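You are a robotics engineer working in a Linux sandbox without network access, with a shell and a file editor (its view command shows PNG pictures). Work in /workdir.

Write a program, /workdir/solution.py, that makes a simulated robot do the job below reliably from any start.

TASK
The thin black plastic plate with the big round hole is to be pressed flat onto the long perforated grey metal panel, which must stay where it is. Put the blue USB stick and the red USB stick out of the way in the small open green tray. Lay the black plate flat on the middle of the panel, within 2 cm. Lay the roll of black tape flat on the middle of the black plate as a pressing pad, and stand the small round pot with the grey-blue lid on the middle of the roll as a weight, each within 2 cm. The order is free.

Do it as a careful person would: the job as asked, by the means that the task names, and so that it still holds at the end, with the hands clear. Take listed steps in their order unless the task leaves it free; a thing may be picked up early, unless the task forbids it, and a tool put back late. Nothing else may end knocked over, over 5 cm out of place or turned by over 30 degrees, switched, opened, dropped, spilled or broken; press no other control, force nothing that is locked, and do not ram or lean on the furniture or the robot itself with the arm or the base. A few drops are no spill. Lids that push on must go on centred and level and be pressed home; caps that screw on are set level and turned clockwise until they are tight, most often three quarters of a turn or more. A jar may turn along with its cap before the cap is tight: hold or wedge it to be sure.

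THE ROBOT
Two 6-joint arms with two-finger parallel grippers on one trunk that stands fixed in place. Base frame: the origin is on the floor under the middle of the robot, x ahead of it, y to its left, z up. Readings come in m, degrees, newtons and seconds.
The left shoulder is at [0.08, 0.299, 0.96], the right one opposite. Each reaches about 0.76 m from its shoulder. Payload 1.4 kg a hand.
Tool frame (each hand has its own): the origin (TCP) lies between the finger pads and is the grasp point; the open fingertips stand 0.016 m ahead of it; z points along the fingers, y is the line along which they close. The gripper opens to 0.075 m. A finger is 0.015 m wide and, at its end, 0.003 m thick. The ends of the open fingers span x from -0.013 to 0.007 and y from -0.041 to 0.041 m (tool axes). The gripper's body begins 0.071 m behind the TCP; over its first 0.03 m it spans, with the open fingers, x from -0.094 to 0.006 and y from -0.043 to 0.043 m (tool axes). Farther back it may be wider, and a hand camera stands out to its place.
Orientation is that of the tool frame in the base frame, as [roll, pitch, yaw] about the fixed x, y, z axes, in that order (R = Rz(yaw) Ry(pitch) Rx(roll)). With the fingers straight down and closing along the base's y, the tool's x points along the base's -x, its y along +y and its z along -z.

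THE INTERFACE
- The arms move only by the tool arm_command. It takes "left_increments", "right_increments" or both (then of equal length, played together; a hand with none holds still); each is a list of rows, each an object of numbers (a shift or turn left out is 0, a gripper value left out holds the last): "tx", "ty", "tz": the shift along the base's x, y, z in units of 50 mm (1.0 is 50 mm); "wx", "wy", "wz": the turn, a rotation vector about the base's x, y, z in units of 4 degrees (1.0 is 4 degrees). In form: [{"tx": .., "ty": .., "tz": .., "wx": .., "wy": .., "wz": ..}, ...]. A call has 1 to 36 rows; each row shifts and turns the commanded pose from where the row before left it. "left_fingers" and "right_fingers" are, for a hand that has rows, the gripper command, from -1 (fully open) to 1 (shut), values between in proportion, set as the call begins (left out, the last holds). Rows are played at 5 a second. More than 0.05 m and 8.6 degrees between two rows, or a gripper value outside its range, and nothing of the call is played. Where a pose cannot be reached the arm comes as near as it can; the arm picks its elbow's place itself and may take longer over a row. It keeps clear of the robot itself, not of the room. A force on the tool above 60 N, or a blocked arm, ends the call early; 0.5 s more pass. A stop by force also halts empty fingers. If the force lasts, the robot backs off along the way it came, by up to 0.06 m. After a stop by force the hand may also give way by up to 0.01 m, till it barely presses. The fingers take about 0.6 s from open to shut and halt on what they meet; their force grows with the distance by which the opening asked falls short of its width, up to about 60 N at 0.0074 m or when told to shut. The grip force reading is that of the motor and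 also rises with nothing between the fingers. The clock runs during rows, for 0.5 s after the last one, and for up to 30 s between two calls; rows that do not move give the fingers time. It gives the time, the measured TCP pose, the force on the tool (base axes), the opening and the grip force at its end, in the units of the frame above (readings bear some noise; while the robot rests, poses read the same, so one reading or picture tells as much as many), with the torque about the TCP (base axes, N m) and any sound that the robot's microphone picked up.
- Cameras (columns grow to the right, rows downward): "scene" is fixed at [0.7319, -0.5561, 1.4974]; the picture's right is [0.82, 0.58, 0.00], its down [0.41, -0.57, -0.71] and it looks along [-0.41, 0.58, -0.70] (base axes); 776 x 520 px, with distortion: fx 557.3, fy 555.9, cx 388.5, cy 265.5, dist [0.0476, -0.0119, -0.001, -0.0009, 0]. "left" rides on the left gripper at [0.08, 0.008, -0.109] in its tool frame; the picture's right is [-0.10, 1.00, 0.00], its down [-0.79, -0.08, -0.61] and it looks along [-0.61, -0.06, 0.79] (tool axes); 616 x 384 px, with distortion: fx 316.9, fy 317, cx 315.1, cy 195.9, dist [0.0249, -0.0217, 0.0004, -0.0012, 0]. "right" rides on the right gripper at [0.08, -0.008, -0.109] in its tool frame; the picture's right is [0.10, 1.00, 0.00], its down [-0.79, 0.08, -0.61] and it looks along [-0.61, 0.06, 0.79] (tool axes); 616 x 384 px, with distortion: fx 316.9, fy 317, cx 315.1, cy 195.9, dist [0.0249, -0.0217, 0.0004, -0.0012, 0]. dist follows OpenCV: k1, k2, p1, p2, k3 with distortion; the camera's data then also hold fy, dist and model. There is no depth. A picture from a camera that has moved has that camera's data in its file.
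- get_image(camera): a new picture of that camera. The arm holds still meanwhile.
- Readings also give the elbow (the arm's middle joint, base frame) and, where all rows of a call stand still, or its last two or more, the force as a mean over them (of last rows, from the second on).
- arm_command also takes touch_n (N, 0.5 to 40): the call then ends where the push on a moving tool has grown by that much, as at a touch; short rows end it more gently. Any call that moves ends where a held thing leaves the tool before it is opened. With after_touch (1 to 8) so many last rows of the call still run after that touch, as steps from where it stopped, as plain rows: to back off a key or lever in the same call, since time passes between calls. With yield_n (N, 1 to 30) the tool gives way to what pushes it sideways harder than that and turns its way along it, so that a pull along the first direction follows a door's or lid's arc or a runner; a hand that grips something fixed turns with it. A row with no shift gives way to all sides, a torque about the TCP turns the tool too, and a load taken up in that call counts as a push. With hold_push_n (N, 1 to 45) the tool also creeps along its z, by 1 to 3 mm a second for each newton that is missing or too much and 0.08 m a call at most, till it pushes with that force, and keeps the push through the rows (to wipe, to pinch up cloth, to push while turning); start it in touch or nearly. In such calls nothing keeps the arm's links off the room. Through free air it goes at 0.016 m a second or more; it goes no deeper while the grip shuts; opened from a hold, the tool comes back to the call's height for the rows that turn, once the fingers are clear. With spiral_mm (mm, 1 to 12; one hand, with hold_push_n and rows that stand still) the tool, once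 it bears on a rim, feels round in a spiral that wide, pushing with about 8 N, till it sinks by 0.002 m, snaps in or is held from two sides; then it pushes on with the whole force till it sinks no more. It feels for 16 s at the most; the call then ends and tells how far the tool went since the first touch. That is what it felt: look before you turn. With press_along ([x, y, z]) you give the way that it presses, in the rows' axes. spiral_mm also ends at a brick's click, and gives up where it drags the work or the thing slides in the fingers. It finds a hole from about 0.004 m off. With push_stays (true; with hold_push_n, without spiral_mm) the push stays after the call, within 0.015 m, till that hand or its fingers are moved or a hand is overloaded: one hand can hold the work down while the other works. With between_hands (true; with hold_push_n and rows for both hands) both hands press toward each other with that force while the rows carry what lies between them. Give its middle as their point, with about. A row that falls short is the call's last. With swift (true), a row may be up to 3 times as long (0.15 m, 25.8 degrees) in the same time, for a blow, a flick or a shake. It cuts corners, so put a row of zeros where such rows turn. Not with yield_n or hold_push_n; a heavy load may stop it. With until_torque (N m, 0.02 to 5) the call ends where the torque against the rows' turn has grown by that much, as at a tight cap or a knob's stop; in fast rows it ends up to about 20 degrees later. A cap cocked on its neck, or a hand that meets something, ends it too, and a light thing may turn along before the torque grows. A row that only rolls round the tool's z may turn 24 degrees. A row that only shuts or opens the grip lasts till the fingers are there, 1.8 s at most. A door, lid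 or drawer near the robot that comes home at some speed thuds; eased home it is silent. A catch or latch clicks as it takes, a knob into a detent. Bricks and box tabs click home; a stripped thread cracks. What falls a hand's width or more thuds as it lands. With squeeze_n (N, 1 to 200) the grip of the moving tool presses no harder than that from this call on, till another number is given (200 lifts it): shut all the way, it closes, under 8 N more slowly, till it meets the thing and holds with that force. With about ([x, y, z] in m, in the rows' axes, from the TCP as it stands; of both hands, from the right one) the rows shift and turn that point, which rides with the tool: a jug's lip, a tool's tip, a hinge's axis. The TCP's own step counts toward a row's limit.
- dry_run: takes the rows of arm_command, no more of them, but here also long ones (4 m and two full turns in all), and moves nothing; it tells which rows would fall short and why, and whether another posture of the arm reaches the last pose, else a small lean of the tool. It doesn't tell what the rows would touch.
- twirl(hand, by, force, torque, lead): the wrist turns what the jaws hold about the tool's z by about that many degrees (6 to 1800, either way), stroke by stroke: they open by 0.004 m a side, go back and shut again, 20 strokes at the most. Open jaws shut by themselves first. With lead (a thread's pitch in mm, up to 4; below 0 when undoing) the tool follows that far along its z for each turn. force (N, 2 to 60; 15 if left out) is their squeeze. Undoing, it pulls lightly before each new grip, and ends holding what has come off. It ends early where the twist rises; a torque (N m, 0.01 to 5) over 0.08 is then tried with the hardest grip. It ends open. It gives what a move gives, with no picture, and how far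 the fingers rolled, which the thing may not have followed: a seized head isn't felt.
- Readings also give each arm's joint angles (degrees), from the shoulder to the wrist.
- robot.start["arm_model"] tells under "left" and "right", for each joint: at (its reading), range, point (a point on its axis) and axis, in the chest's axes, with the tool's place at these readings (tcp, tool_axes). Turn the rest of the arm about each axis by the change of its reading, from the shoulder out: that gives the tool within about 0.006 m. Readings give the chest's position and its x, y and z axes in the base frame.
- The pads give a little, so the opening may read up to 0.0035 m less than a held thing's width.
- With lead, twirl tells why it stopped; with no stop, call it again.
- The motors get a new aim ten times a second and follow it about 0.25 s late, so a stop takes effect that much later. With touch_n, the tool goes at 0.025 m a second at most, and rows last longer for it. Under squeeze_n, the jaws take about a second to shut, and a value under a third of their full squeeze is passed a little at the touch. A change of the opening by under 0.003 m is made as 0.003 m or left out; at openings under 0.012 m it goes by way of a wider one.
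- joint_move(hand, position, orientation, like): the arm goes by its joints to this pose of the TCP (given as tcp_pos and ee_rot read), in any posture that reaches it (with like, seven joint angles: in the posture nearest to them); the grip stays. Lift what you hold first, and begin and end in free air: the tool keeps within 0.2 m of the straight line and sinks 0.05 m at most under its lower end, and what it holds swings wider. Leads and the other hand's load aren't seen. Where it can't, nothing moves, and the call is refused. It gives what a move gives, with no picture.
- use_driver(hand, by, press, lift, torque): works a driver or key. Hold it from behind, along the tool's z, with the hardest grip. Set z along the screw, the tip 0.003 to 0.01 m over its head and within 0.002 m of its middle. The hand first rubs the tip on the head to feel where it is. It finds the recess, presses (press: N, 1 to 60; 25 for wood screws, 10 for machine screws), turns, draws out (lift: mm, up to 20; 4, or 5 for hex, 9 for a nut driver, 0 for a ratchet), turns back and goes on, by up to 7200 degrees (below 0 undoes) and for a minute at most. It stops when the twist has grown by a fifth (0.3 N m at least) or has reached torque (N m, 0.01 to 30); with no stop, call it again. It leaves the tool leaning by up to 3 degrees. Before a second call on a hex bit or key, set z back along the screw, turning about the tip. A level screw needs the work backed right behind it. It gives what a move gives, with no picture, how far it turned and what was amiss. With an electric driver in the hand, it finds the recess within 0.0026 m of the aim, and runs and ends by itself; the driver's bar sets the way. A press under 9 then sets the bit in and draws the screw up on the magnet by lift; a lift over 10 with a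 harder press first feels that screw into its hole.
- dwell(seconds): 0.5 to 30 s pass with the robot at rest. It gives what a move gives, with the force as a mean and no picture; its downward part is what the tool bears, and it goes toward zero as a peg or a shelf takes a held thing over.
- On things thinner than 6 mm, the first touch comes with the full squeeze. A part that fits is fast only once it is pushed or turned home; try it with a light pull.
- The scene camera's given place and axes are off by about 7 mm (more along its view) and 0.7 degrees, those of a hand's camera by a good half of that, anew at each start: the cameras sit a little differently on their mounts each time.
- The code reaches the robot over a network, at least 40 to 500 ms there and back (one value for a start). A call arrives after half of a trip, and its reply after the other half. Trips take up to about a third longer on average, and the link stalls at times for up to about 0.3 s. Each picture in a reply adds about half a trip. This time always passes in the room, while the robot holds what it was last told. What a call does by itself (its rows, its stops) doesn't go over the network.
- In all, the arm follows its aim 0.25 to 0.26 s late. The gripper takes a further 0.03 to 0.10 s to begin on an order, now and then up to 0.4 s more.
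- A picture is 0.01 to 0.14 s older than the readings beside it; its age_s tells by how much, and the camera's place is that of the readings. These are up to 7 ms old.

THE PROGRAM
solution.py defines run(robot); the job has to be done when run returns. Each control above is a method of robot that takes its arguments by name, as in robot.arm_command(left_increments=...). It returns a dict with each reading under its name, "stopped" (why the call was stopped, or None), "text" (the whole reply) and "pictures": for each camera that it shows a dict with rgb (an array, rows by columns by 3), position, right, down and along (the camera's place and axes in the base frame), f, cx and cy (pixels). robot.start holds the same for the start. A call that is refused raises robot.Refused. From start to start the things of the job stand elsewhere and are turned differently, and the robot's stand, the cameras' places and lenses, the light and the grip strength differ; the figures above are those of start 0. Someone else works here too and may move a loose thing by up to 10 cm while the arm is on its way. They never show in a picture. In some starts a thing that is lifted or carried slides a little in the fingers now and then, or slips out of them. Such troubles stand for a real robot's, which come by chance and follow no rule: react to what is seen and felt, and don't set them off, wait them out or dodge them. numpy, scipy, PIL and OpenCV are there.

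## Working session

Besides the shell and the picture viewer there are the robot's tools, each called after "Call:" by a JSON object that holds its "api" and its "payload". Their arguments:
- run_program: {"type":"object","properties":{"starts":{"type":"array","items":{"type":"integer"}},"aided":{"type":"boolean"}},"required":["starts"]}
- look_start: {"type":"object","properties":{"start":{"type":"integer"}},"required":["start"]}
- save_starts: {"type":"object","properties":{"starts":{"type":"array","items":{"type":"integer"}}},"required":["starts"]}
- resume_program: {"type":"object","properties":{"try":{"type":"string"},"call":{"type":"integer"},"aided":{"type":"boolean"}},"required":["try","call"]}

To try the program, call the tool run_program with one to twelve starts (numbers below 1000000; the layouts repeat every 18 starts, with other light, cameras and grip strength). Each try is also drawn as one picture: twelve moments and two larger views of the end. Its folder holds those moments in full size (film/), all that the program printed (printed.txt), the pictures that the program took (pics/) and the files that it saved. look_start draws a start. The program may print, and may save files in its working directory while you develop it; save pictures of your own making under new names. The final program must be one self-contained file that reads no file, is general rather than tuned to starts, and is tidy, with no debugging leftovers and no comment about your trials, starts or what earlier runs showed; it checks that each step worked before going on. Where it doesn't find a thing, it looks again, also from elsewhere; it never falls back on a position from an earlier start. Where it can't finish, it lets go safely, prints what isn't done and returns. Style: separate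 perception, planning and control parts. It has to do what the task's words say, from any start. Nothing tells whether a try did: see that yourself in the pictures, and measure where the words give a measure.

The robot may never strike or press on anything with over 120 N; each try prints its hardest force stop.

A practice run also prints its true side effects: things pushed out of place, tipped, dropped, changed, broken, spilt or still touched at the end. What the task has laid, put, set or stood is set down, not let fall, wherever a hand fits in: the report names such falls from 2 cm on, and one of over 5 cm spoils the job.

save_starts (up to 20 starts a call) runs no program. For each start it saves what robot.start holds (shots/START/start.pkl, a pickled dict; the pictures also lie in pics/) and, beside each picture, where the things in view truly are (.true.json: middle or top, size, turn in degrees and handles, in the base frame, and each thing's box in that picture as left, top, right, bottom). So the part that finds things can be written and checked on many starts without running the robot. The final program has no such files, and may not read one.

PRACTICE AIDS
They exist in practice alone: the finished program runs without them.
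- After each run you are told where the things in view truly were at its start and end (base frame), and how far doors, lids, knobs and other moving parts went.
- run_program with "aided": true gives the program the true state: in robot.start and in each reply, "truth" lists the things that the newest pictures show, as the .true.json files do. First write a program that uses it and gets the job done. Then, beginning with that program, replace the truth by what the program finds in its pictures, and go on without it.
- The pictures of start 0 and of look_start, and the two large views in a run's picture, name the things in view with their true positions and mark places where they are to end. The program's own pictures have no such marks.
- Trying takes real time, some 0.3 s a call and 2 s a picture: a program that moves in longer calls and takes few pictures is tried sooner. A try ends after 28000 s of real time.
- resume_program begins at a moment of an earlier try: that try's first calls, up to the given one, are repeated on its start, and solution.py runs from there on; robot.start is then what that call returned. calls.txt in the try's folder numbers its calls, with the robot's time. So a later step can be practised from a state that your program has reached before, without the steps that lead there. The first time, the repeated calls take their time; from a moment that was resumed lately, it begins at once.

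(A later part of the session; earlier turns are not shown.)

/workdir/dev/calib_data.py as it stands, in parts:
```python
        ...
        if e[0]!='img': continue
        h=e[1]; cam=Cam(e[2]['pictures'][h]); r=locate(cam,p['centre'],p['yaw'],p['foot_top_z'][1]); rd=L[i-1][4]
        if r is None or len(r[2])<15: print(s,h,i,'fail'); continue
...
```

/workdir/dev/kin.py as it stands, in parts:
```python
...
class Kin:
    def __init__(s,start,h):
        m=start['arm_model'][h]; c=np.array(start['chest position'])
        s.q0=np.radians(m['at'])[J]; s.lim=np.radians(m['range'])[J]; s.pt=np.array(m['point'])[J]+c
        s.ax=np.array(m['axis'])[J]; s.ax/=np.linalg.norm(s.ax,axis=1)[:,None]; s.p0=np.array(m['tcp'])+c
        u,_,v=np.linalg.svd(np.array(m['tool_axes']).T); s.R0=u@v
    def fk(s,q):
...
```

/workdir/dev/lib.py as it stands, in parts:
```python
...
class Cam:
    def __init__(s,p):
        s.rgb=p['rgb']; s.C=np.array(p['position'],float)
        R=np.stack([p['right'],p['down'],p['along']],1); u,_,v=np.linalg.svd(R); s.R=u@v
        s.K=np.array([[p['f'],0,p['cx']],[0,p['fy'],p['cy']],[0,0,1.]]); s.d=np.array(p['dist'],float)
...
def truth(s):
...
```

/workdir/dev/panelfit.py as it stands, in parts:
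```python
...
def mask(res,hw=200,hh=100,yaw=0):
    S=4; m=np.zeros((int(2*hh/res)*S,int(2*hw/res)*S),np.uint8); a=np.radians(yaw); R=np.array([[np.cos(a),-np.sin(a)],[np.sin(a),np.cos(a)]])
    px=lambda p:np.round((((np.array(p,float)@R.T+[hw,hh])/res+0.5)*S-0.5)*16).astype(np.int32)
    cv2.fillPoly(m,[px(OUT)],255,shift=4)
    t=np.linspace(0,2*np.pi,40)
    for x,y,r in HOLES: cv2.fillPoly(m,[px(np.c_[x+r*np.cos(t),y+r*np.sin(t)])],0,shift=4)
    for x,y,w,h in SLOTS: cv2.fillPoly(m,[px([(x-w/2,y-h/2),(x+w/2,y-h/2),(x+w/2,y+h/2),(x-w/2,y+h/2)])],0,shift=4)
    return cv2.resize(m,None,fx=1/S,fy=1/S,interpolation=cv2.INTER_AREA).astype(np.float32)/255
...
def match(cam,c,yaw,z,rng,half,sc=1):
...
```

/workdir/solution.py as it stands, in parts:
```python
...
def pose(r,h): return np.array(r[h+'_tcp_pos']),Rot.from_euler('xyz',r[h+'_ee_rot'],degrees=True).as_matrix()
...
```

```bash
cd /workdir/dev; cat > src/10_head.py <<'EOF'
"""Put two USB sticks in a tray and stack a plate, a tape roll and a pot on a metal panel.

The arms' readings are some degrees off, so each arm is first calibrated by looking at the
perforated panel. From then on things are measured and moved in one common, level frame.
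Lengths are in metres and angles in radians unless a name or comment says otherwise.

Parts: geometry, models, perception, calibration, planning, control, and the job itself.
"""

from dataclasses import dataclass, replace
from itertools import product

import cv2
import numpy as np
from scipy import ndimage
from scipy.optimize import least_squares
from scipy.spatial.transform import Rotation

MM = 0.001
DEG = np.pi / 180
UP = np.array([0.0, 0.0, 1.0])


# ======================================================================================
# Geometry
# ======================================================================================

def rotation(vector):
    """The matrix of a rotation vector."""
    return cv2.Rodrigues(np.asarray(vector, float))[0]


def rotation_vector(matrix):
    return cv2.Rodrigues(matrix)[0].ravel()


def nearest_rotation(matrix):
    u, _, vt = np.linalg.svd(matrix)
    return u @ vt


def circle(radius, centre=(0.0, 0.0), corners=32):
    angles = np.arange(corners) * 2 * np.pi / corners
    return np.c_[np.cos(angles), np.sin(angles)] * radius + centre


def rectangle(length, width, centre=(0.0, 0.0), rounding=0.0):
    """Corners of a rectangle, anticlockwise, with its corners rounded by the given radius."""
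    points = []
    for quadrant, (sx, sy) in enumerate(((1, 1), (-1, 1), (-1, -1), (1, -1))):
        for part in (0.0, 0.5, 1.0) if rounding else (0.0,):
            angle = (quadrant + part) * np.pi / 2
            points.append((sx * (length / 2 - rounding) + rounding * np.cos(angle),
                           sy * (width / 2 - rounding) + rounding * np.sin(angle)))
    return np.array(points) + centre


def at_height(outline, height):
    return np.c_[outline, np.full(len(outline), height)]


@dataclass(frozen=True, eq=False)
class Pose:
    """A rigid placement: origin p and axes R (as columns)."""
    p: np.ndarray
    R: np.ndarray

    @staticmethod
    def level(position, yaw=0.0):
        return Pose(np.array(position, float), rotation(UP * yaw))

    @property
    def yaw(self):
        return np.arctan2(self.R[1, 0], self.R[0, 0])

    def __matmul__(self, other):
        return Pose(self.p + self.R @ other.p, self.R @ other.R)

    def inverse(self):
        return Pose(-self.R.T @ self.p, self.R.T)

    def to_world(self, points):
        return np.asarray(points, float) @ self.R.T + self.p

    def to_local(self, points):
        return (np.asarray(points, float) - self.p) @ self.R

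    def shifted(self, shift):
        return Pose(self.p + shift, self.R)

    def raised(self, height):
        return self.shifted(UP * height)

    def stepped(self, step):
        """This pose after a step (shift, rotation vector) given in the outer axes."""
        return Pose(self.p + step[:3], rotation(step[3:]) @ self.R)

    def step_to(self, other):
        return np.r_[other.p - self.p, rotation_vector(other.R @ self.R.T)]

    def distance_to(self, other):
        """Horizontal distance between the origins."""
        return float(np.linalg.norm((other.p - self.p)[:2]))


def tool_axes(yaw=0.0, pitch=0.0, roll=0.0):
    """Axes of a hand that looks towards yaw, its fingers pitched forward from straight down."""
    return Rotation.from_euler("ZYX", [yaw, -pitch, roll]).as_matrix() @ np.diag([-1.0, 1.0, -1.0])

EOF
cat > src/20_models.py <<'EOF'

# ======================================================================================
# Models of the panel, the loose things and the hand
# ======================================================================================

PANEL_THICKNESS = 2 * MM
PANEL_OUTLINE = MM * np.array([
    (-175.2, -58.3), (-170.4, -59.1), (-169.9, -64.4), (-158.8, -64.9), (-158.8, -73.4),
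    (-151.9, -73.4), (-151.9, -66.0), (-88.8, -66.0), (-88.3, -64.1), (-39.0, -66.3),
    (-37.9, -62.6), (53.8, -62.8), (54.3, -65.7), (62.3, -65.7), (62.8, -64.1), (108.4, -63.6),
    (109.0, -40.3), (138.6, -40.6), (140.8, -53.8), (156.7, -55.1), (156.1, -67.6),
    (151.9, -67.6), (151.9, -73.2), (160.4, -73.2), (163.5, -66.3), (163.5, -51.8),
    (172.4, -51.4), (174.2, 5.3), (175.3, 73.6), (-22.0, 73.4), (-170.5, 66.6), (-174.2, 46.4)])
PANEL_HOLES = [circle(r * MM, (x * MM, y * MM)) for x, y, r in (
    (-152.4, -24.7, 5), (-129.5, -25.2, 5), (-106.3, -25.2, 5), (-83.6, -25.6, 5),
    (-152.3, -4.4, 5), (-129.6, -4.9, 5), (-152.6, 17.0, 5), (-129.7, 17.1, 5),
    (-151.7, 37.4, 5), (-128.8, 38.2, 5), (-105.6, 38.8, 5), (-82.3, 38.6, 5),
    (-59.2, 57.1, 5), (-60.6, -46.5, 5), (-37.6, -46.4, 5), (-14.6, -46.9, 5),
    (-38.0, -26.1, 5), (-37.7, -3.8, 5), (-37.4, 17.7, 5), (9.0, -3.5, 5), (35.3, -31.5, 4.8),
    (54.8, -24.8, 5), (77.8, -45.6, 5), (101.5, -23.4, 5), (148.3, -24.3, 5),
    (-100.8, 8.4, 14.8), (86.0, 27.5, 9.4))]
PANEL_HOLES += [rectangle(w * MM, h * MM, (x * MM, y * MM)) for x, y, w, h in (
    (-0.1, -34.9, 15.2, 9.8), (20.9, -35.2, 15.2, 9.8),
    (-18.6, -19.8, 9.6, 16.4), (-18.4, 2.6, 9.6, 17.5))]
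PANEL_MARKS = np.vstack([[hole.mean(0) for hole in PANEL_HOLES], PANEL_OUTLINE[[0, 16, 26, 28, 30]]])

FULL_OPENING = 75 * MM
FINGER_REACH = 16 * MM
# Cross-sections of a finger from its tip back: z, x from, x to (tool axes), thickness.
FINGER_SECTIONS = MM * np.array([(15.5, -6, 5.5, 2.5), (-16, -30, 6, 7), (-52, -53, 6, 23.5),
                                 (-70, -66, 6, 23.5)])
FINGER_APEX = MM * np.array([5.3, 1.0, 14.5])


def finger_corners(opening, side, section):
    z, x_from, x_to, thickness = section
    return np.array([(x, side * (opening / 2 + t), z) for x in (x_from, x_to) for t in (0, thickness)])

EOF
cat > src/30_view.py <<'EOF'

# ======================================================================================
# Perception
# ======================================================================================

@dataclass(frozen=True, eq=False)
class View:
    """A picture with its lens, its camera's pose and the mask of what the hand leaves free."""
    rgb: np.ndarray
    lens: np.ndarray
    distortion: np.ndarray
    pose: Pose
    free: np.ndarray

    @staticmethod
    def of(picture):
        axes = np.stack([picture["right"], picture["down"], picture["along"]], axis=1)
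        lens = np.array([[picture["f"], 0, picture["cx"]],
                         [0, picture.get("fy", picture["f"]), picture["cy"]], [0, 0, 1.0]])
        return View(picture["rgb"], lens, np.array(picture.get("dist", np.zeros(5)), float),
                    Pose(np.array(picture["position"], float), nearest_rotation(axes)),
                    np.ones(picture["rgb"].shape[:2], np.float32))

    def seen_from(self, pose):
        return replace(self, pose=pose)

    def project(self, points):
        local = self.pose.to_local(points)
        depth = np.maximum(local[..., 2], 1e-3)
        x, y = local[..., 0] / depth, local[..., 1] / depth
        r2 = np.minimum(x * x + y * y, 2.0)
        k1, k2, p1, p2, k3 = self.distortion
        gain = 1 + r2 * (k1 + r2 * (k2 + r2 * k3))
        u = x * gain + 2 * p1 * x * y + p2 * (r2 + 2 * x * x)
        v = y * gain + 2 * p2 * x * y + p1 * (r2 + 2 * y * y)
        return np.stack([self.lens[0, 0] * u + self.lens[0, 2], self.lens[1, 1] * v + self.lens[1, 2]], -1)

    def rays(self, pixels):
        ideal = cv2.undistortPoints(np.asarray(pixels, float).reshape(-1, 1, 2), self.lens, self.distortion)
        return at_height(ideal.reshape(-1, 2), 1.0) @ self.pose.R.T

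    def top_view(self, frame, half_size, step, *images):
        """Resamples images onto the x-y plane of a frame; the frame's origin is the middle pixel."""
        nx, ny = np.round(np.broadcast_to(half_size, 2) / step).astype(int)
        x, y = np.meshgrid(np.arange(-nx, nx + 1) * step, np.arange(-ny, ny + 1) * step)
        pixels = self.project(frame.to_world(np.dstack([x, y, 0 * x]))).astype(np.float32)
        return [cv2.remap(image, pixels, None, cv2.INTER_LINEAR) for image in images]

    def without_hand(self, tool, opening):
        """This view with the fingers and the gripper's body masked out."""
        parts = [np.vstack([finger_corners(opening, side, a), finger_corners(opening, side, b)])
                 for side in (-1, 1) for a, b in zip(FINGER_SECTIONS, FINGER_SECTIONS[1:])]
        parts.append(MM * np.array(list(product((5, -60), (-65, 65), (-62, -110)))))
        hand = np.zeros(self.free.shape, np.uint8)
        for part in parts:
            cv2.fillConvexPoly(hand, cv2.convexHull(self.project(tool.to_world(part)).astype(np.int32)), 1)
        return replace(self, free=1 - cv2.dilate(hand, np.ones((7, 7))).astype(np.float32))


def edge_field(image, faint):
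    """Edge directions as doubled angles, of unit length wherever the contrast exceeds `faint`."""
    image = np.atleast_3d(cv2.GaussianBlur(image, (0, 0), 1.0))
    gy, gx = np.gradient(image, axis=(0, 1))
    strength = (gx * gx + gy * gy).sum(2) + faint ** 2
    field = np.dstack([(gx * gx - gy * gy).sum(2), (2 * gx * gy).sum(2)]) / strength[..., None]
    return field.astype(np.float32)


def edges_from_above(view, frame, half_size, step, faint):
    """The edge field of a top view, blank where the picture shows nothing, and that mask."""
    rgb, free = view.top_view(frame, half_size, step, view.rgb, view.free)
    red, green, blue = np.moveaxis(np.log(rgb.astype(np.float32) + 10), 2, 0)
    channels = np.dstack([(red + green + blue) / 3, 1.5 * (red - (green + blue) / 2), 0.7 * (green - blue)])
    free = cv2.erode((free > 0.99).astype(np.float32), np.ones((7, 7)))
    return edge_field(channels, faint) * free[..., None], free


def drawing(layers, half_size, step):
    """Paints (outline, value) layers onto the same grid that View.top_view samples."""
    fine = 4
    half = np.round(np.broadcast_to(half_size, 2) / step).astype(int)
    canvas = np.zeros((2 * half[::-1] + 1) * fine, np.float32)
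    for outline, value in layers:
        corners = (outline / step + half + 0.5) * fine - 0.5
        cv2.fillPoly(canvas, [np.round(corners * 16).astype(np.int32)], float(value), shift=4)
    return cv2.resize(canvas, None, fx=1 / fine, fy=1 / fine, interpolation=cv2.INTER_AREA)


def peak(scores):
    """The highest score and its offset (x, y) from the middle of the map, to a fraction of a pixel."""
    row, column = np.unravel_index(scores.argmax(), scores.shape)
    offset = []
    for index, line in ((column, scores[row]), (row, scores[:, column])):
        fraction = 0.0
        if 0 < index < len(line) - 1:
            before, top, after = line[index - 1:index + 2]
            fraction = 0.5 * (before - after) / min(before + after - 2 * top, -1e-9)
        offset.append(index + fraction - (len(line) - 1) / 2)
    return float(scores[row, column]), np.array(offset)


@dataclass(frozen=True, eq=False)
class PanelSighting:
    """A camera pose measured against the panel, with the covariance of a step from it."""
    camera: Pose
    covariance: np.ndarray
    marks: int


class PanelFinder:
    """Finds the panel by its outline and holes. The panel's frame lies in its top face."""
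    HALF_SIZE = np.array([204, 104]) * MM
    MIN_MARKS = 14

    def __init__(self):
        layers = [(PANEL_OUTLINE, 1)] + [(hole, 0) for hole in PANEL_HOLES]
        self.templates = {step: edge_field(drawing(layers, self.HALF_SIZE, step * MM), 0.1)
                          for step in (1, 2, 4)}

    def best_match(self, view, frames, spread, step):
        """The best score, and its frame, among the given frames each shifted by up to `spread`."""
        template, best = self.templates[step], (-1.0, None)
        for frame in frames:
            field, _ = edges_from_above(view, frame, self.HALF_SIZE + spread, step * MM, 0.02)
            score, offset = peak(cv2.matchTemplate(field, template, cv2.TM_CCORR) / (template ** 2).sum())
            if score > best[0]:
                best = (score, frame @ Pose.level([*offset * step * MM, 0]))
        return best

    def refine(self, view, frame, turns, rises, spread):
        """Tries small turns, and heights along the line of sight, around a frame."""
        sight = (view.pose.p - frame.p) / (view.pose.p - frame.p)[2]
        frames = [Pose.level(frame.p + sight * rise, frame.yaw + turn) for turn in turns for rise in rises]
        return self.best_match(view, frames, spread, 2)

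    def search(self, view, centre, heights):
        """Looks for the panel anywhere round a place; returns a score and its frame."""
        rough = [self.best_match(view, [Pose.level([*centre, height], yaw) for height in heights], 0.28, 4)
                 for yaw in np.arange(0, 360, 4) * DEG]
        rough.sort(key=lambda match: -match[0])
        return max((self.refine(view, frame, np.arange(-3, 4) * DEG, np.arange(-24, 25, 8) * MM, 12 * MM)
                    for _, frame in rough[:4]), key=lambda match: match[0])

    def match_marks(self, view, frame, spread, patch):
        """Finds the holes and corners one by one; returns their model points and pixels."""
        field, _ = edges_from_above(view, frame, self.HALF_SIZE + spread * MM, MM, 0.01)
        found, places = [], []
        for index, mark in enumerate(PANEL_MARKS):
            size = np.ptp(PANEL_HOLES[index]  - mark) / 2 / MM + 4 if index < len(PANEL_HOLES) else 12
            half = max(patch, int(size))
            x, y = np.round((mark + self.HALF_SIZE) / MM).astype(int) - half
            template = self.templates[1][y:y + 2 * half + 1, x:x + 2 * half + 1]
            window = field[y:y + 2 * (half + spread) + 1, x:x + 2 * (half + spread) + 1]
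            score, offset = peak(cv2.matchTemplate(window, template, cv2.TM_CCORR) / (template ** 2).sum())
            if score > 0.4 and np.abs(offset).max() < spread:
                found.append(mark)
                places.append(mark + offset * MM)
        found, places = (at_height(np.reshape(points, (-1, 2)), 0.0) for points in (found, places))
        return found, view.project(frame.to_world(places))

    def sight(self, view, panel, rough):
        """Measures the camera's pose against the panel; `rough` if the view's pose is far off."""
        frame = panel
        if rough:
            height = view.pose.p[2] - panel.p[2]
            _, frame = self.refine(view, panel, np.arange(-10, 11, 2) * DEG,
                                   height * np.array([-0.1, -0.05, 0, 0.05, 0.1]), 70 * MM)
        camera, prior = view.pose, np.repeat([0.03, 0.1], 3)
        for spread, patch in ((9, 24), (7, 14), (4, 9), (3, 9)):
            marks, pixels = self.match_marks(view.seen_from(camera), frame, spread, patch)
            if len(marks) < 6:
                return None
            points, frame = panel.to_world(marks), panel

            def misfit(step):
                seen = view.seen_from(view.pose.stepped(step)).project(points)
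                return np.r_[(seen - pixels).ravel(), step / prior]

            start = least_squares(misfit, view.pose.step_to(camera), x_scale=0.01).x
            fit = least_squares(misfit, start, loss="cauchy", f_scale=0.7, x_scale=0.01)
            camera = view.pose.stepped(fit.x)
        good = int((np.linalg.norm(fit.fun[:-6].reshape(-1, 2), axis=1) < 1.2).sum())
        if good < max(self.MIN_MARKS, 0.7 * len(marks)):
            return None
        return PanelSighting(camera, 0.6 ** 2 * np.linalg.inv(fit.jac.T @ fit.jac + np.diag(prior ** -2)), good)


def finger_apexes(opening):
    x, y, z = FINGER_APEX
    return np.array([(x, side * (opening / 2 + y), z) for side in (-1, 1)])


def find_fingertips(views, expected):
    """Pixels of the open fingers' apexes, from several pictures of one hand camera, or None."""
    zoom, half = 4, 32
    grey = np.max([cv2.GaussianBlur(view.rgb.mean(2).astype(np.float32), (0, 0), 0.6) for view in views], axis=0)
    tips = []
    for side, (u, v) in zip((-1, 1), np.round(expected).astype(int)):
        crop = cv2.resize(grey[v - half:v + half + 1, u - half:u + half + 1], None, fx=zoom, fy=zoom,
                          interpolation=cv2.INTER_CUBIC)
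        dark, light = np.percentile(crop, (2, 70))
        labels, _ = ndimage.label(crop < (dark + light) / 2)
        bottom = labels[-1][labels[-1] > 0]
        if light < 1.3 * dark or not len(bottom):
            return None
        rows, columns = np.nonzero(labels == np.bincount(bottom).argmax())
        advance = -rows - 0.3 * side * columns
        apex = advance > advance.max() - zoom
        if rows.min() == 0:
            return None
        tips.append((np.array([columns[apex].mean(), rows[apex].mean()]) + 0.5) / zoom - 0.5 + (u - half, v - half))
    return np.array(tips)

EOF
cat > src/50_calib.py <<'EOF'

# ======================================================================================
# Calibration: where the hand truly is, given what the motors read
# ======================================================================================

MOVING_JOINTS = [0, 1, 3, 4, 5, 6]


def read_pose(reading, side):
    axes = Rotation.from_euler("xyz", reading[f"{side}_ee_rot"], degrees=True).as_matrix()
    return Pose(np.array(reading[f"{side}_tcp_pos"], float), axes)


def read_joints(reading, side):
    return np.radians(reading[f"{side}_joint angles"])[MOVING_JOINTS]


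@dataclass(frozen=True, eq=False)
class Posture:
    """The tool's pose with a point on each joint's axis and the axes' directions."""
    tool: Pose
    points: np.ndarray
    axes: np.ndarray

    def jacobian(self, point):
        return np.vstack([np.cross(self.axes, point - self.points).T, self.axes.T])


class ArmModel:
    """Kinematics of one arm, with errors that are fitted to sightings of the panel.

    The errors are: joint offsets (6), sag of the joints under the hand's weight (6), a shift of
    the whole arm (3), and the camera's shift and turn on its mount (6).
    """
    USUAL = np.r_[np.zeros(6), 0, 0.015, 0.04, 0.06, 0, 0, np.zeros(9)]
    SPREAD = np.r_[[3 * DEG] * 6, [0.02] * 6, [15 * MM] * 3, [4.5 * MM] * 3, [0.5 * DEG] * 3]
    BACKLASH = 0.15 * DEG
    STRAIGHT_ELBOW = 20 * DEG

    def __init__(self, start, side):
        model = start["arm_model"][side]
        chest = Pose(np.array(start["chest position"]), nearest_rotation(np.array(start["chest axes"]).T))
        self.side = side
        self.home = np.radians(model["at"])[MOVING_JOINTS]
        self.limits = np.radians(model["range"])[MOVING_JOINTS]
        self.limits[2, 0] = max(self.limits[2, 0], self.STRAIGHT_ELBOW)
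        self.points = chest.to_world(np.array(model["point"])[MOVING_JOINTS])
        axes = np.array(model["axis"])[MOVING_JOINTS] @ chest.R.T
        self.axes = axes / np.linalg.norm(axes, axis=1, keepdims=True)
        self.tool = chest @ Pose(np.array(model["tcp"]), nearest_rotation(np.array(model["tool_axes"]).T))
        self.lens_view = View.of(start["pictures"][side])
        self.given_mount = read_pose(start, side).inverse() @ self.lens_view.pose
        self.errors = self.USUAL.copy()
        self.sightings = []
        self.fingertips = None

    def nominal(self, joints):
        """The posture that the robot reads at these joint angles."""
        R, t, points, axes = np.eye(3), np.zeros(3), [], []
        for point, axis, angle in zip(self.points, self.axes, joints - self.home):
            points.append(R @ point + t)
            axes.append(R @ axis)
            R = R @ rotation(axis * angle)
            t = points[-1] - R @ point
        return Posture(Pose(t, R) @ self.tool, np.array(points), np.array(axes))

    def true(self, joints, errors=None):
        """The posture that the arm truly has at these joint readings."""
        errors = self.errors if errors is None else errors
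        read = self.nominal(joints)
        arm = read.points[5] - read.points
        lever = arm[:, 0] * read.axes[:, 1] - arm[:, 1] * read.axes[:, 0]
        bent = self.nominal(joints + errors[:6] + errors[6:12] * lever)
        return Posture(bent.tool.shifted(errors[12:15]), bent.points + errors[12:15], bent.axes)

    def mount(self, errors=None):
        """The camera's pose in the tool frame."""
        return self.given_mount.stepped((self.errors if errors is None else errors)[15:])

    def joints_of(self, reading):
        """The joint readings, sharpened with the finer reading of the tool's position."""
        joints = read_joints(reading, self.side)
        posture = self.nominal(joints)
        weights = np.repeat([1.0, 0.1], 3)
        jacobian = posture.jacobian(posture.tool.p) * weights[:, None]
        step = posture.tool.step_to(read_pose(reading, self.side)) * weights
        return joints + np.linalg.solve(jacobian.T @ jacobian + 0.01 * np.eye(6), jacobian.T @ step)

    def solve(self, tool, seed=None, margin=0.0):
        """Joint readings that truly put the tool at a pose, or None if it is out of reach."""
        joints = self.home if seed is None else seed
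        weights = np.repeat([1.0, 0.2], 3)
        previous = np.inf
        for _ in range(30):
            posture = self.true(joints)
            miss = posture.tool.step_to(tool) * weights
            size = np.linalg.norm(miss)
            if size < 0.1 * MM:
                return joints
            if abs(previous - size) < 0.01 * size:
                return None
            jacobian = posture.jacobian(posture.tool.p) * weights[:, None]
            step = np.linalg.solve(jacobian.T @ jacobian + 1e-5 * np.eye(6), jacobian.T @ miss)
            joints = np.clip(joints + step * min(1.0, 0.5 / np.abs(step).max()),
                             self.limits[:, 0] + margin, self.limits[:, 1] - margin)
            previous = size
        return None

    def add_sighting(self, joints, sighting):
        slack = self.nominal(joints).jacobian(sighting.camera.p) * self.BACKLASH
        weight = np.linalg.inv(np.linalg.cholesky(sighting.covariance + slack @ slack.T))
        self.sightings.append((joints, sighting.camera, weight))

    def misfits(self, errors):
        """How far each sighting is from the model, in standard deviations."""
        mount = self.mount(errors)
        return [weight @ camera.step_to(self.true(joints, errors).tool @ mount)
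                for joints, camera, weight in self.sightings]

    def fit(self):
        """Fits the errors to the sightings and to the fingertips' places in the picture."""
        def residuals(scaled):
            errors = self.USUAL + scaled * self.SPREAD
            parts = [scaled, *self.misfits(errors)]
            if self.fingertips is not None:
                expected = self.lens_view.seen_from(self.mount(errors)).project(finger_apexes(FULL_OPENING))
                parts.append((expected - self.fingertips).ravel() / 0.6)
            return np.concatenate(parts)

        start = (self.errors - self.USUAL) / self.SPREAD
        self.errors = self.USUAL + least_squares(residuals, start, loss="soft_l1", f_scale=2.5).x * self.SPREAD

EOF
cat > build.sh <<'EOF'
cat /workdir/dev/src/*.py > /workdir/dev/sol.py
EOF
sh build.sh; cat > t_panel.py <<'EOF'
from sol import *
import lib,time,pickle
np.set_printoptions(precision=1,suppress=True,linewidth=170)
pf=PanelFinder(); out={}
for s in range(36):
    st=lib.start(s); p=lib.truth(s)['panel']; tp=Pose.level([*p['centre'][:2],p['foot_top_z'][1]],p['yaw']*DEG)
    t=time.time(); v=View.of(st['pictures']['scene']); sc,fr=pf.search(v,(0.45,0.05),(0.68,0.72,0.76)); sg=pf.sight(v,fr,False)
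    line=f"{s} {time.time()-t:.1f}s {sc:.2f} {(fr.p-tp.p)*1000} {(fr.yaw-tp.yaw)/DEG:.1f} {sg and sg.marks}"
    sg=pf.sight(v,tp,True); out[s,'scene']=sg
    for h in ('left','right'):
        v=View.of(st['pictures'][h]).without_hand(read_pose(st,h),0.075); sg=pf.sight(v,tp,True); out[s,h]=sg; line+=f" | {sg and sg.marks}"
    print(line,flush=True)
pickle.dump(out,open('sights.pkl','wb'))
EOF
timeout 570 python3 t_panel.py
```

```text
0 2.8s 0.97 [3.9 0.  5. ] 0.0 36 | 29 | 29
1 2.9s 0.94 [ -0.7 -13.1   6. ] -0.0 36 | 32 | 32
2 3.0s 0.99 [-2.6 -6.9  0. ] 0.0 36 | 28 | 28
3 2.9s 0.92 [-1.9  3.7  6. ] 1.0 36 | 29 | 27
4 2.8s 0.72 [-12.2   1.8   3. ] 0.0 35 | 29 | 27
5 2.9s 0.58 [  1.2 -10.7  -7. ] 0.0 27 | 33 | 32
6 2.9s 0.91 [ -3.1  -0.  -11. ] 0.0 36 | 25 | 29
7 2.9s 0.92 [11.4 -1.7 17. ] 0.0 36 | 29 | 26
8 2.9s 0.74 [-6.3 -5.9 -3. ] -1.0 36 | 27 | 29
9 2.9s 1.07 [-7.4 -6.2 15. ] 0.0 36 | 28 | 29
10 3.1s 0.92 [-0.  -4.7 11. ] 0.0 36 | 32 | 29
11 3.2s 0.83 [-1.6 -9.9  8. ] 0.0 36 | 28 | 29
12 3.3s 0.39 [ 164.8 -211.6  -20. ] -94.0 None | 25 | 29
13 3.2s 1.00 [ 6.4 -2.8 -1. ] 0.0 36 | 32 | 28
14 3.0s 1.05 [14.5  6.   3. ] 0.0 36 | 31 | 29
15 3.1s 1.08 [17.5 -2.3  6. ] 0.0 36 | 33 | 32
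16 3.1s 1.04 [-12.2   0.1  -1. ] 1.0 36 | 34 | 30
17 3.1s 0.94 [-12.6  -0.5   0. ] 0.0 36 | 27 | 27
18 3.1s 0.91 [  3.1  12.7 -11. ] 0.0 36 | 30 | 28
19 3.2s 0.83 [-14.4   7.8   6. ] 0.0 36 | 30 | 32
20 3.3s 0.97 [-10.1  -1.8   0. ] 0.0 36 | 34 | 29
21 3.1s 0.84 [8.3 3.3 6. ] 0.0 36 | 24 | 29
22 3.0s 0.99 [-2.3 -7.8 -5. ] 0.0 36 | 21 | 29
23 3.2s 0.40 [   7.1 -178.4   65. ] -1.0 None | 23 | 32
24 3.3s 0.84 [ -1.4   6.8 -19. ] 0.0 36 | 20 | 29
25 3.1s 1.06 [1.3 8.1 9. ] 0.0 36 | 27 | 30
26 3.3s 0.86 [-4.5 -2.5 13. ] -1.0 34 | 26 | 31
27 3.1s 0.96 [ 9.5 -2.3  7. ] 1.0 36 | 25 | 28
28 3.0s 0.40 [ 187.1 -182.8    3. ] -93.0 None | 27 | 28
29 3.0s 0.92 [ -0.3  10.8 -16. ] 0.0 36 | 33 | 26
30 3.0s 0.99 [  5.6  -9.2 -12. ] 0.0 35 | 32 | 30
31 3.0s 0.67 [ 0.7 -1.5 -1. ] -1.0 36 | 32 | 29
32 3.0s 0.97 [-3.3 -8.3 -5. ] 0.0 36 | 32 | 27
33 3.1s 0.99 [-10.6  -5.8 -10. ] -1.0 36 | 24 | 32
34 3.0s 0.71 [-3.7 -4.5 -9. ] 0.0 31 | 29 | 30
35 3.0s 0.80 [ -3.1  -6.  -16. ] 0.0 36 | 31 | 25
```

```bash
cd /workdir/dev; cat > t2.py <<'EOF'
from sol import *
import lib,time,pickle
np.set_printoptions(precision=1,suppress=True,linewidth=170)
pf=PanelFinder(); E={'left':[],'right':[]}; line=''
for s in range(36):
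    st=lib.start(s); p=lib.truth(s)['panel']; tp=Pose.level([*p['centre'][:2],p['foot_top_z'][1]],p['yaw']*DEG)
    for h in ('left','right'):
        T=read_pose(st,h); v=View.of(st['pictures'][h]).without_hand(T,0.075)
        if s%2==0 or s==23:
            sc,fr=pf.search(v,(0.45,0.05),(0.68,0.72,0.76)); sg=pf.sight(v,fr,False); line+=f"{s}{h[0]} {sc:.2f} {np.linalg.norm(fr.p-tp.p)*1000:.0f} {sg and sg.marks}; "
        ex=v.project(T.to_world(finger_apexes(0.075))); t=find_fingertips([v],ex)
        if t is not None: E[h].append((t-ex).ravel())
print(line)
for h in E: print(h,len(E[h]),np.median(E[h],0),np.mean(E[h],0),np.std(E[h],0))
EOF
cat > t3.py <<'EOF'
from sol import *
import lib,time,pickle
np.set_printoptions(precision=1,suppress=True,linewidth=170)
pf=PanelFinder(); OUT={}
for s in (0,6,12,13):
    st,L=pickle.load(open(f'../runs/004_start{s}/log.pkl','rb')); p=lib.truth(s)['panel']; tp=Pose.level([*p['centre'][:2],p['foot_top_z'][1]],p['yaw']*DEG)
    for h in ('left','right'):
        m=ArmModel(st,h); data=[]; t0=time.time(); few=None
        for rd,pic in [(st,st['pictures'][h])]+[(L[i-1][4],e[2]['pictures'][h]) for i,e in enumerate(L) if e[0]=='img' and e[1]==h]:
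            q=m.joints_of(rd); T=m.true(q).tool; v=View.of(pic).seen_from(T@m.mount()).without_hand(T,rd[h+'_opening'])
            sg=pf.sight(v,tp,len(m.sightings)<2); data.append((q,rd[h+'_opening'],pic))
            if sg is None: print('miss'); continue
            m.add_sighting(q,sg)
            if len(m.sightings)<=6: m.fit(); few=m.errors.copy()
        m.fit(); notip=m.errors.copy()
        ex=m.lens_view.seen_from(m.mount()).project(finger_apexes(0.075)); tips=find_fingertips([m.lens_view],ex)
        d=np.array([m.true(q,few).tool.step_to(m.true(q).tool) for q,_,_ in data])
        print(s,h,round(time.time()-t0),'chi',np.sqrt(np.mean(np.square(m.misfits(m.errors)))).round(2),'few-all',np.sqrt((d[:,:3]**2).mean(0))*1000,np.sqrt((d[:,3:]**2).mean(0))/DEG,'tips',None if tips is None else (tips-ex).ravel(),'mount',m.errors[15:18]*1000,m.errors[18:]/DEG)
        m.fingertips=tips; m.fit()
        OUT[s,h]=[View.of(pic).seen_from(m.true(q).tool@m.mount()).without_hand(m.true(q).tool,o) for q,o,pic in data]
pickle.dump(OUT,open('views004.pkl','wb'))
EOF
(python3 t2.py > t2.out 2>&1 &); OMP_NUM_THREADS=1 timeout 570 python3 t3.py; sleep 60; cat t2.out
```

```text
0 left 4 chi 0.46 few-all [0.3 0.2 0.3] [0.2 0.1 0.1] tips [ 0.9 -0.8  9.3 15.2] mount [ 2.9 -0.4 -9.2] [-0.6 -0.6  0. ]
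0 right 4 chi 0.52 few-all [0.9 0.7 0.2] [0.1 0.1 0. ] tips [ 1.3 -5.2 -0.7 -4.4] mount [3.1 0.6 1.2] [-0.5 -0.1 -0.1]
6 left 4 chi 0.63 few-all [0.4 0.5 0.6] [0.2 0.2 0.1] tips [0.2 1.  2.9 0.8] mount [-0.7  1.1 -0.3] [-0.2 -0.8 -0. ]
6 right 4 chi 0.49 few-all [0.9 0.4 1. ] [0.1 0.1 0. ] tips [ 0.6 -3.5 -2.5 -3.9] mount [ 0.7 -1.  -3.4] [-0.2 -0.5 -0.1]
12 left 4 chi 0.61 few-all [1.  0.4 2.3] [0.1 0.2 0.1] tips [  0.7   0.3 -30.4   8.8] mount [-4.4  1.3  5. ] [-0.1 -0.3 -0. ]
miss
12 right 4 chi 0.7 few-all [1.  0.2 1.5] [0.  0.1 0.1] tips [ 1.7 -4.8 -0.5 -5.6] mount [2.7 1.9 0.9] [ 0.4  0.1 -0.1]
13 left 4 chi 0.57 few-all [0.4 0.9 0.5] [0.1 0.2 0.1] tips None mount [ 2.8  1.8 -2. ] [ 0.1 -0.4 -0.1]
miss
13 right 4 chi 0.45 few-all [0.5 0.3 0.8] [0.  0.2 0. ] tips [ 1.1 -4.6  1.7 -3.6] mount [-3.6  0.1 -0.6] [-0.2 -0.2 -0. ]
```

```bash
cd /workdir/dev; sleep 45; cat t2.out
```

```text
0l 0.61 17 29; 0r 0.71 17 29; 2l 0.52 12 29; 2r 0.67 24 28; 4l 0.33 181 None; 4r 0.36 330 None; 6l 0.30 75 None; 6r 0.64 24 29; 8l 0.57 24 27; 8r 0.46 32 29; 10l 0.67 28 32; 10r 0.62 14 29; 12l 0.33 17 25; 12r 0.45 24 29; 14l 0.60 10 31; 14r 0.75 8 29; 16l 0.78 11 34; 16r 0.71 6 30; 18l 0.54 17 30; 18r 0.69 15 28; 20l 0.62 11 34; 20r 0.78 22 29; 22l 0.54 11 21; 22r 0.65 29 29; 23l 0.41 12 23; 23r 0.63 26 32; 24l 0.31 190 None; 24r 0.69 31 29; 26l 0.48 23 26; 26r 0.70 33 31; 28l 0.52 9 27; 28r 0.51 13 28; 30l 0.62 22 32; 30r 0.59 24 30; 32l 0.54 14 32; 32r 0.70 14 27; 34l 0.61 12 29; 34r 0.67 11 30; 
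left 28 [-0.5 -2.4  2.8 -0.7] [ 0.1 -1.4 -0.5 -2.2] [ 7.5  6.3 14.  11.1]
right 33 [-0.9 -0.8 -0.3 -0.2] [-1.3 -1.2 -1.5 -1.7] [6.6 6.  8.5 5.5]
```

```bash
cd /workdir/dev; cat > t4.py <<'EOF'
from sol import *
import lib,time,pickle
np.set_printoptions(precision=2,suppress=True,linewidth=170)
for s in (0,6,12,13):
    st,L=pickle.load(open(f'../runs/004_start{s}/log.pkl','rb'))
    for h in ('left','right'):
        m=ArmModel(st,h); m.errors=m.errors*0; cmd=read_pose(st,h); last=st; A=[]
        for e in L:
            if e[0]!='move': continue
            if e[1]==h:
                cmd=cmd.stepped(read_pose(last,h).step_to(Pose(e[2],e[3]))); q=m.joints_of(e[4]); qc=m.solve(cmd,q)
                if qc is not None:
                    A.append(np.r_[(qc-q)/DEG,(q-m.joints_of(last))/DEG])
                    if s==0 and h=='left': print(A[-1][:6],A[-1][6:].round(0),e[4][h+'_ft_force'])
            last=e[4]
        A=np.array(A); sg=np.sign(A[:,6:]); r=[np.linalg.lstsq(np.c_[sg[:,j],np.ones(len(A))],A[:,j],rcond=None) for j in range(6)]
        print(s,h,'band',np.array([x[0][0] for x in r]),'bias',np.array([x[0][1] for x in r]),'res',np.sqrt(np.array([x[1][0] for x in r])/len(A)))
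EOF
python3 t4.py
```

```text
[ 0.12 -0.53  0.47 -0.43 -0.46 -0.42] [  3. -23.   7.  -4. -19. -22.] [3.6, 2.0, 3.4]
[ 0.23  0.66 -0.6  -0.43  0.45  0.44] [ 31.  32.  -3. -29.  25.  49.] [-2.0, 3.1, -0.6]
[-0.13  0.44 -0.3   0.16 -0.42 -0.25] [ -24.   18.  -16.   11.  -24. -102.] [-4.2, -0.2, 0.3]
[ 0.35  0.54 -0.39  0.41  0.46  0.35] [ 10.  16. -13.  -4.  27. 127.] [-3.8, 1.8, 1.2]
[ 0.28 -1.24  0.45 -0.29  0.32 -0.17] [ 10.  -2. -10.  17.   1. -60.] [-2.4, 1.9, -1.5]
[ 0.29 -0.81  0.05  0.1   0.63  0.34] [ 20. -19.   7.  16.  13.  79.] [0.1, 0.4, -0.9]
[-0.25  0.41 -0.2  -0.18 -0.46 -0.4 ] [ -28.    2.   19.  -44.  -36. -113.] [-3.1, 0.4, -0.1]
[ 0.12 -0.17  0.95 -0.4   0.45  0.46] [ 15.  37. -46.  29.  22.  10.] [-7.6, 5.5, 0.7]
[ 0.22 -0.95  1.02 -0.09  0.63  0.4 ] [  0. -34.  27.   1.   3.  94.] [4.9, -4.3, -0.1]
[-0.24  0.68  0.25 -0.51 -0.51 -0.29] [  -7.    0.   14.  -25.  -15. -103.] [-0.3, -1.3, 2.1]
[ 0.38 -0.66  0.67 -0.67  0.41  0.35] [  2. -11.  15.  -6.   8.  37.] [4.0, -2.0, 0.3]
[ 0.12  0.23 -0.32  0.05 -0.46 -0.03] [-37.  -5. -13.  29. -26. -83.] [2.1, -1.7, 0.7]
[ 0.54 -0.23  0.18 -0.42  0.67  0.51] [ 31.  -6.   7. -11.  15.  87.] [-0.6, 0.4, -1.1]
[ 0.02  0.27 -0.07  0.04  0.34  0.19] [-10.  10. -10.  10.   4.  32.] [-4.0, 0.8, -1.1]
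[-0.27  0.02  1.11 -1.06 -0.74 -0.31] [ -1.   6.  10. -22.  -3. -56.] [-1.1, -0.4, 1.3]
[ 0.51  1.   -0.89  0.64  0.69  0.64] [ 33.  12. -23.  23.  33.  88.] [-2.1, 4.7, -0.9]
[ 0.08  0.22 -0.84  0.7  -0.41 -0.02] [-58. -27.  10.  22. -27. -72.] [-3.2, -0.9, -1.7]
0 left band [0.2  0.46 0.22 0.26 0.5  0.32] bias [ 0.1  -0.03  0.08 -0.16  0.01  0.09] res [0.14 0.42 0.57 0.37 0.12 0.13]
0 right band [0.23 0.42 0.15 0.31 0.21 0.32] bias [-0.   -0.02  0.01 -0.12 -0.19 -0.09] res [0.13 0.55 0.56 0.34 0.24 0.26]
6 left band [0.16 0.51 0.26 0.03 0.32 0.22] bias [-0.07  0.33 -0.64  0.39  0.04  0.09] res [0.15 0.45 0.5  0.42 0.21 0.21]
6 right band [0.14 0.51 0.11 0.19 0.17 0.32] bias [-0.02 -0.04 -0.47  0.45  0.03 -0.08] res [0.06 0.41 0.5  0.42 0.31 0.18]
12 left band [0.22 0.36 0.25 0.07 0.41 0.36] bias [ 0.15  0.26 -0.29  0.06 -0.06  0.24] res [0.22 0.55 0.49 0.36 0.17 0.27]
12 right band [0.08 0.46 0.15 0.2  0.24 0.23] bias [ 0.05  0.14 -0.21  0.05 -0.02  0.16] res [0.18 0.34 0.44 0.36 0.19 0.23]
13 left band [0.15 0.39 0.3  0.22 0.36 0.2 ] bias [ 0.02  0.26 -0.5   0.4  -0.06 -0.07] res [0.07 0.54 0.48 0.32 0.16 0.16]
13 right band [0.2  0.54 0.55 0.33 0.24 0.31] bias [ 0.04  0.65 -0.74  0.22 -0.08  0.09] res [0.11 0.43 0.35 0.25 0.26 0.14]
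```

```bash
cd /workdir/dev; sed -i 's/FINGER_APEX = MM \* np.array(\[5.3, 1.0, 14.5\])/FINGER_APEX = MM * np.array([5.8, 1.0, 14.8])/' src/20_models.py
cat > src/70_control.py <<'EOF'

# ======================================================================================
# Control
# ======================================================================================

class Trouble(Exception):
    """A step did not work out; the message says what was noticed."""


class Arm:
    """Moves one hand along straight lines in the calibrated frame, and works its fingers."""
    ROW_KEYS = ("tx", "ty", "tz", "wx", "wy", "wz")
    ROW_UNITS = np.repeat([50 * MM, 4 * DEG], 3)
    MAX_ROWS = 34
    FRICTION_LEAD = np.array([0.12, 0.32, 0.3, 0.18, 0.2, 0.2]) * DEG
    GUARD_FORCE = 18.0

    def __init__(self, robot, side):
        self.robot, self.side = robot, side
        self.model = ArmModel(robot.start, side)
        self.lead = np.zeros(6)
        self.note(robot.start)

    def note(self, reading):
        self.reading = reading
        self.joints = self.model.joints_of(reading)
        self.opening = reading[f"{self.side}_opening"]

    @property
    def tool(self):
        return self.model.true(self.joints).tool

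    def send(self, rows, **options):
        self.note(self.robot.arm_command(**{f"{self.side}_increments": rows}, **options))
        return self.reading["stopped"]

    def play(self, path, **options):
        """Plays joint vectors as rows, each joint led by its friction; returns why it stopped."""
        for first in range(0, len(path), self.MAX_ROWS):
            previous, rows = self.joints, []
            aim = self.model.nominal(previous + self.lead).tool
            for joints in path[first:first + self.MAX_ROWS]:
                change = joints - previous
                self.lead = np.where(np.abs(change) > 0.05 * DEG, self.FRICTION_LEAD * np.sign(change), self.lead)
                following = self.model.nominal(joints + self.lead).tool
                rows.append(dict(zip(self.ROW_KEYS, (aim.step_to(following) / self.ROW_UNITS).tolist())))
                previous, aim = joints, following
            stopped = self.send(rows + [{}], **options)
            if stopped:
                return stopped
        return None

    def move(self, *targets, stride=25 * MM, guarded=False):
        path = joint_path(self.model, self.joints, targets, stride)
        if path is None:
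            raise Trouble(f"the {self.side} arm cannot reach a pose")
        stopped = self.play(path, **({"touch_n": self.GUARD_FORCE} if guarded else {}))
        if stopped:
            raise Trouble(f"the {self.side} arm was stopped ({stopped})")

    def settle(self, target, tolerance=MM, tries=5):
        """Corrects what friction has left of the way to a pose in free air."""
        for _ in range(tries):
            miss = self.tool.step_to(target)
            print('      settle', (miss[:3]*1000).round(1), (miss[3:]/DEG).round(1), self.reading[self.side+'_ft_force'])
            if np.linalg.norm(miss[:3]) < tolerance and np.linalg.norm(miss[3:]) < 1.5 * DEG:
                return
            self.move(target)

    def set_opening(self, opening, squeeze=None):
        options = {f"{self.side}_fingers": float(np.clip(1 - 2 * opening / FULL_OPENING, -1, 1))}
        if squeeze:
            options["squeeze_n"] = squeeze
        self.send([{}] * (7 if squeeze else 3), **options)

    def view_of(self, picture):
        tool = self.tool
        return View.of(picture).seen_from(tool @ self.model.mount()).without_hand(tool, self.opening)

    def picture(self):
        return self.robot.get_image(camera=self.side)["pictures"][self.side]

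EOF
cat > src/60_plan.py <<'EOF'

# ======================================================================================
# Planning
# ======================================================================================

def joint_path(model, joints, targets, stride):
    """Joint vectors along straight lines through the targets, or None if one is out of reach."""
    path, start = [], model.true(joints).tool
    for target in targets:
        step = start.step_to(target)
        count = int(np.ceil(max(np.linalg.norm(step[:3]) / stride, np.linalg.norm(step[3:]) / (5 * DEG), 1)))
        for k in range(1, count + 1):
            joints = model.solve(start.stepped(step * k / count), joints, 0.5 * DEG)
            if joints is None:
                return None
            path.append(joints)
        start = target
    return path

EOF
sh build.sh
cat > /workdir/solution.py <<'EOF'
import sys,pickle
sys.path.insert(0,'/workdir/dev')
from sol import *
import lib
def run(robot):
    np.set_printoptions(precision=1,suppress=True,linewidth=170)
    T={}
    for t in robot.start['truth']:
        if 'centre' in t and 'size' in t: T[('blue' if t['tilt']>5 else 'red') if t['name']=='usb stick' else t['name'].split()[-1]]=t
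    p=T['plate']; panel=Pose.level([*p['centre'][:2],p['foot_top_z'][1]],p['yaw']*DEG); z0=panel.p[2]-0.002
    pf=PanelFinder(); arms={h:Arm(robot,h) for h in ('left','right')}; V=[]
    arms['right'].move(Pose(np.array([0.3,-0.33,1.0]),tool_axes()))
    def aim(a,target,dist,yaw,pitch,roll=0):
        R=tool_axes(yaw*DEG,pitch*DEG,roll*DEG); cam=np.array(target)-R@np.array([-0.36,0,0.933])*dist
        return Pose(cam-R@a.model.mount().p,R)
    for h,s in (('left',1),('right',-1)):
        a=arms[h]; vs=[a.view_of(robot.start['pictures'][h])]
        for dist,yaw,pitch,roll in [(0.36,-10,10,0),(0.3,-80,5,-15),(0.27,35,8,10),(0.27,-30,28,0),(0.22,-10,5,0)]:
            try: a.move(aim(a,panel.p,dist,s*yaw,pitch,s*roll))
            except Trouble as e: print(e,yaw); continue
            v=a.view_of(a.picture()); vs.append(v); sg=pf.sight(v,panel,len(a.model.sightings)<2); print(h,sg and sg.marks,a.joints/DEG)
            if sg: a.model.add_sighting(a.joints,sg); a.model.fit()
        ex=a.model.lens_view.seen_from(a.model.mount()).project(finger_apexes(0.075)); tips=find_fingertips(vs,ex); print('tips',tips is not None and (tips-ex).ravel())
        a.model.fingertips=tips; a.model.fit(); print(a.model.errors[:6]/DEG,a.model.errors[12:18]*1000)
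        for name in (('cover','tray','red','blue') if h=='left' else ('tape','pot')):
            c=np.array(T[name]['centre'])
            for dist,yaw,pitch,roll in ([(0.22,0,10,0),(0.2,80,0,0),(0.2,-30,20,0)] if h=='left' else [(0.2,0,10,0),(0.17,0,30,0),(0.18,50,10,0)]):
                if name=='blue' and yaw!=80: continue
                try: a.move(aim(a,c,dist,yaw,pitch,roll))
                except Trouble as e: print(e,name,yaw); continue
                V.append((name,a.view_of(a.picture())))
        for spot,pitch in (((0.42,0.31) ,0),((0.45,0.31),25)) if h=='left' else (((0.45,-0.15),30),):
            R=tool_axes(0,pitch*DEG); low=(R@np.vstack([finger_corners(0.075,sd,FINGER_SECTIONS[0]) for sd in (-1,1)]).T)[2].min()
            at=lambda z:Pose(np.array([*spot,z0+z-low]),R)
            a.move(at(0.08)); a.settle(at(0.08)); a.set_opening(0.03); print('opening',a.opening)
            try:
                a.move(at(0.012),guarded=True); a.settle(at(0.012))
                for k in range(9):
                    a.move(a.tool.raised(-0.003)); print('   z',round((a.tool.p[2]-at(0).p[2])*1000,1),(a.tool.p-at(0).p)[:2]*1000,a.reading[h+'_ft_force'])
            except Trouble as e: print(e)
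            a.move(at(0.08)); a.set_opening(0.075)
        a.move(Pose(np.array([0.3,s*0.33,1.0]),tool_axes()))
    pickle.dump((T,V),open('log.pkl','wb'))
EOF
```

```text
(no output)
```

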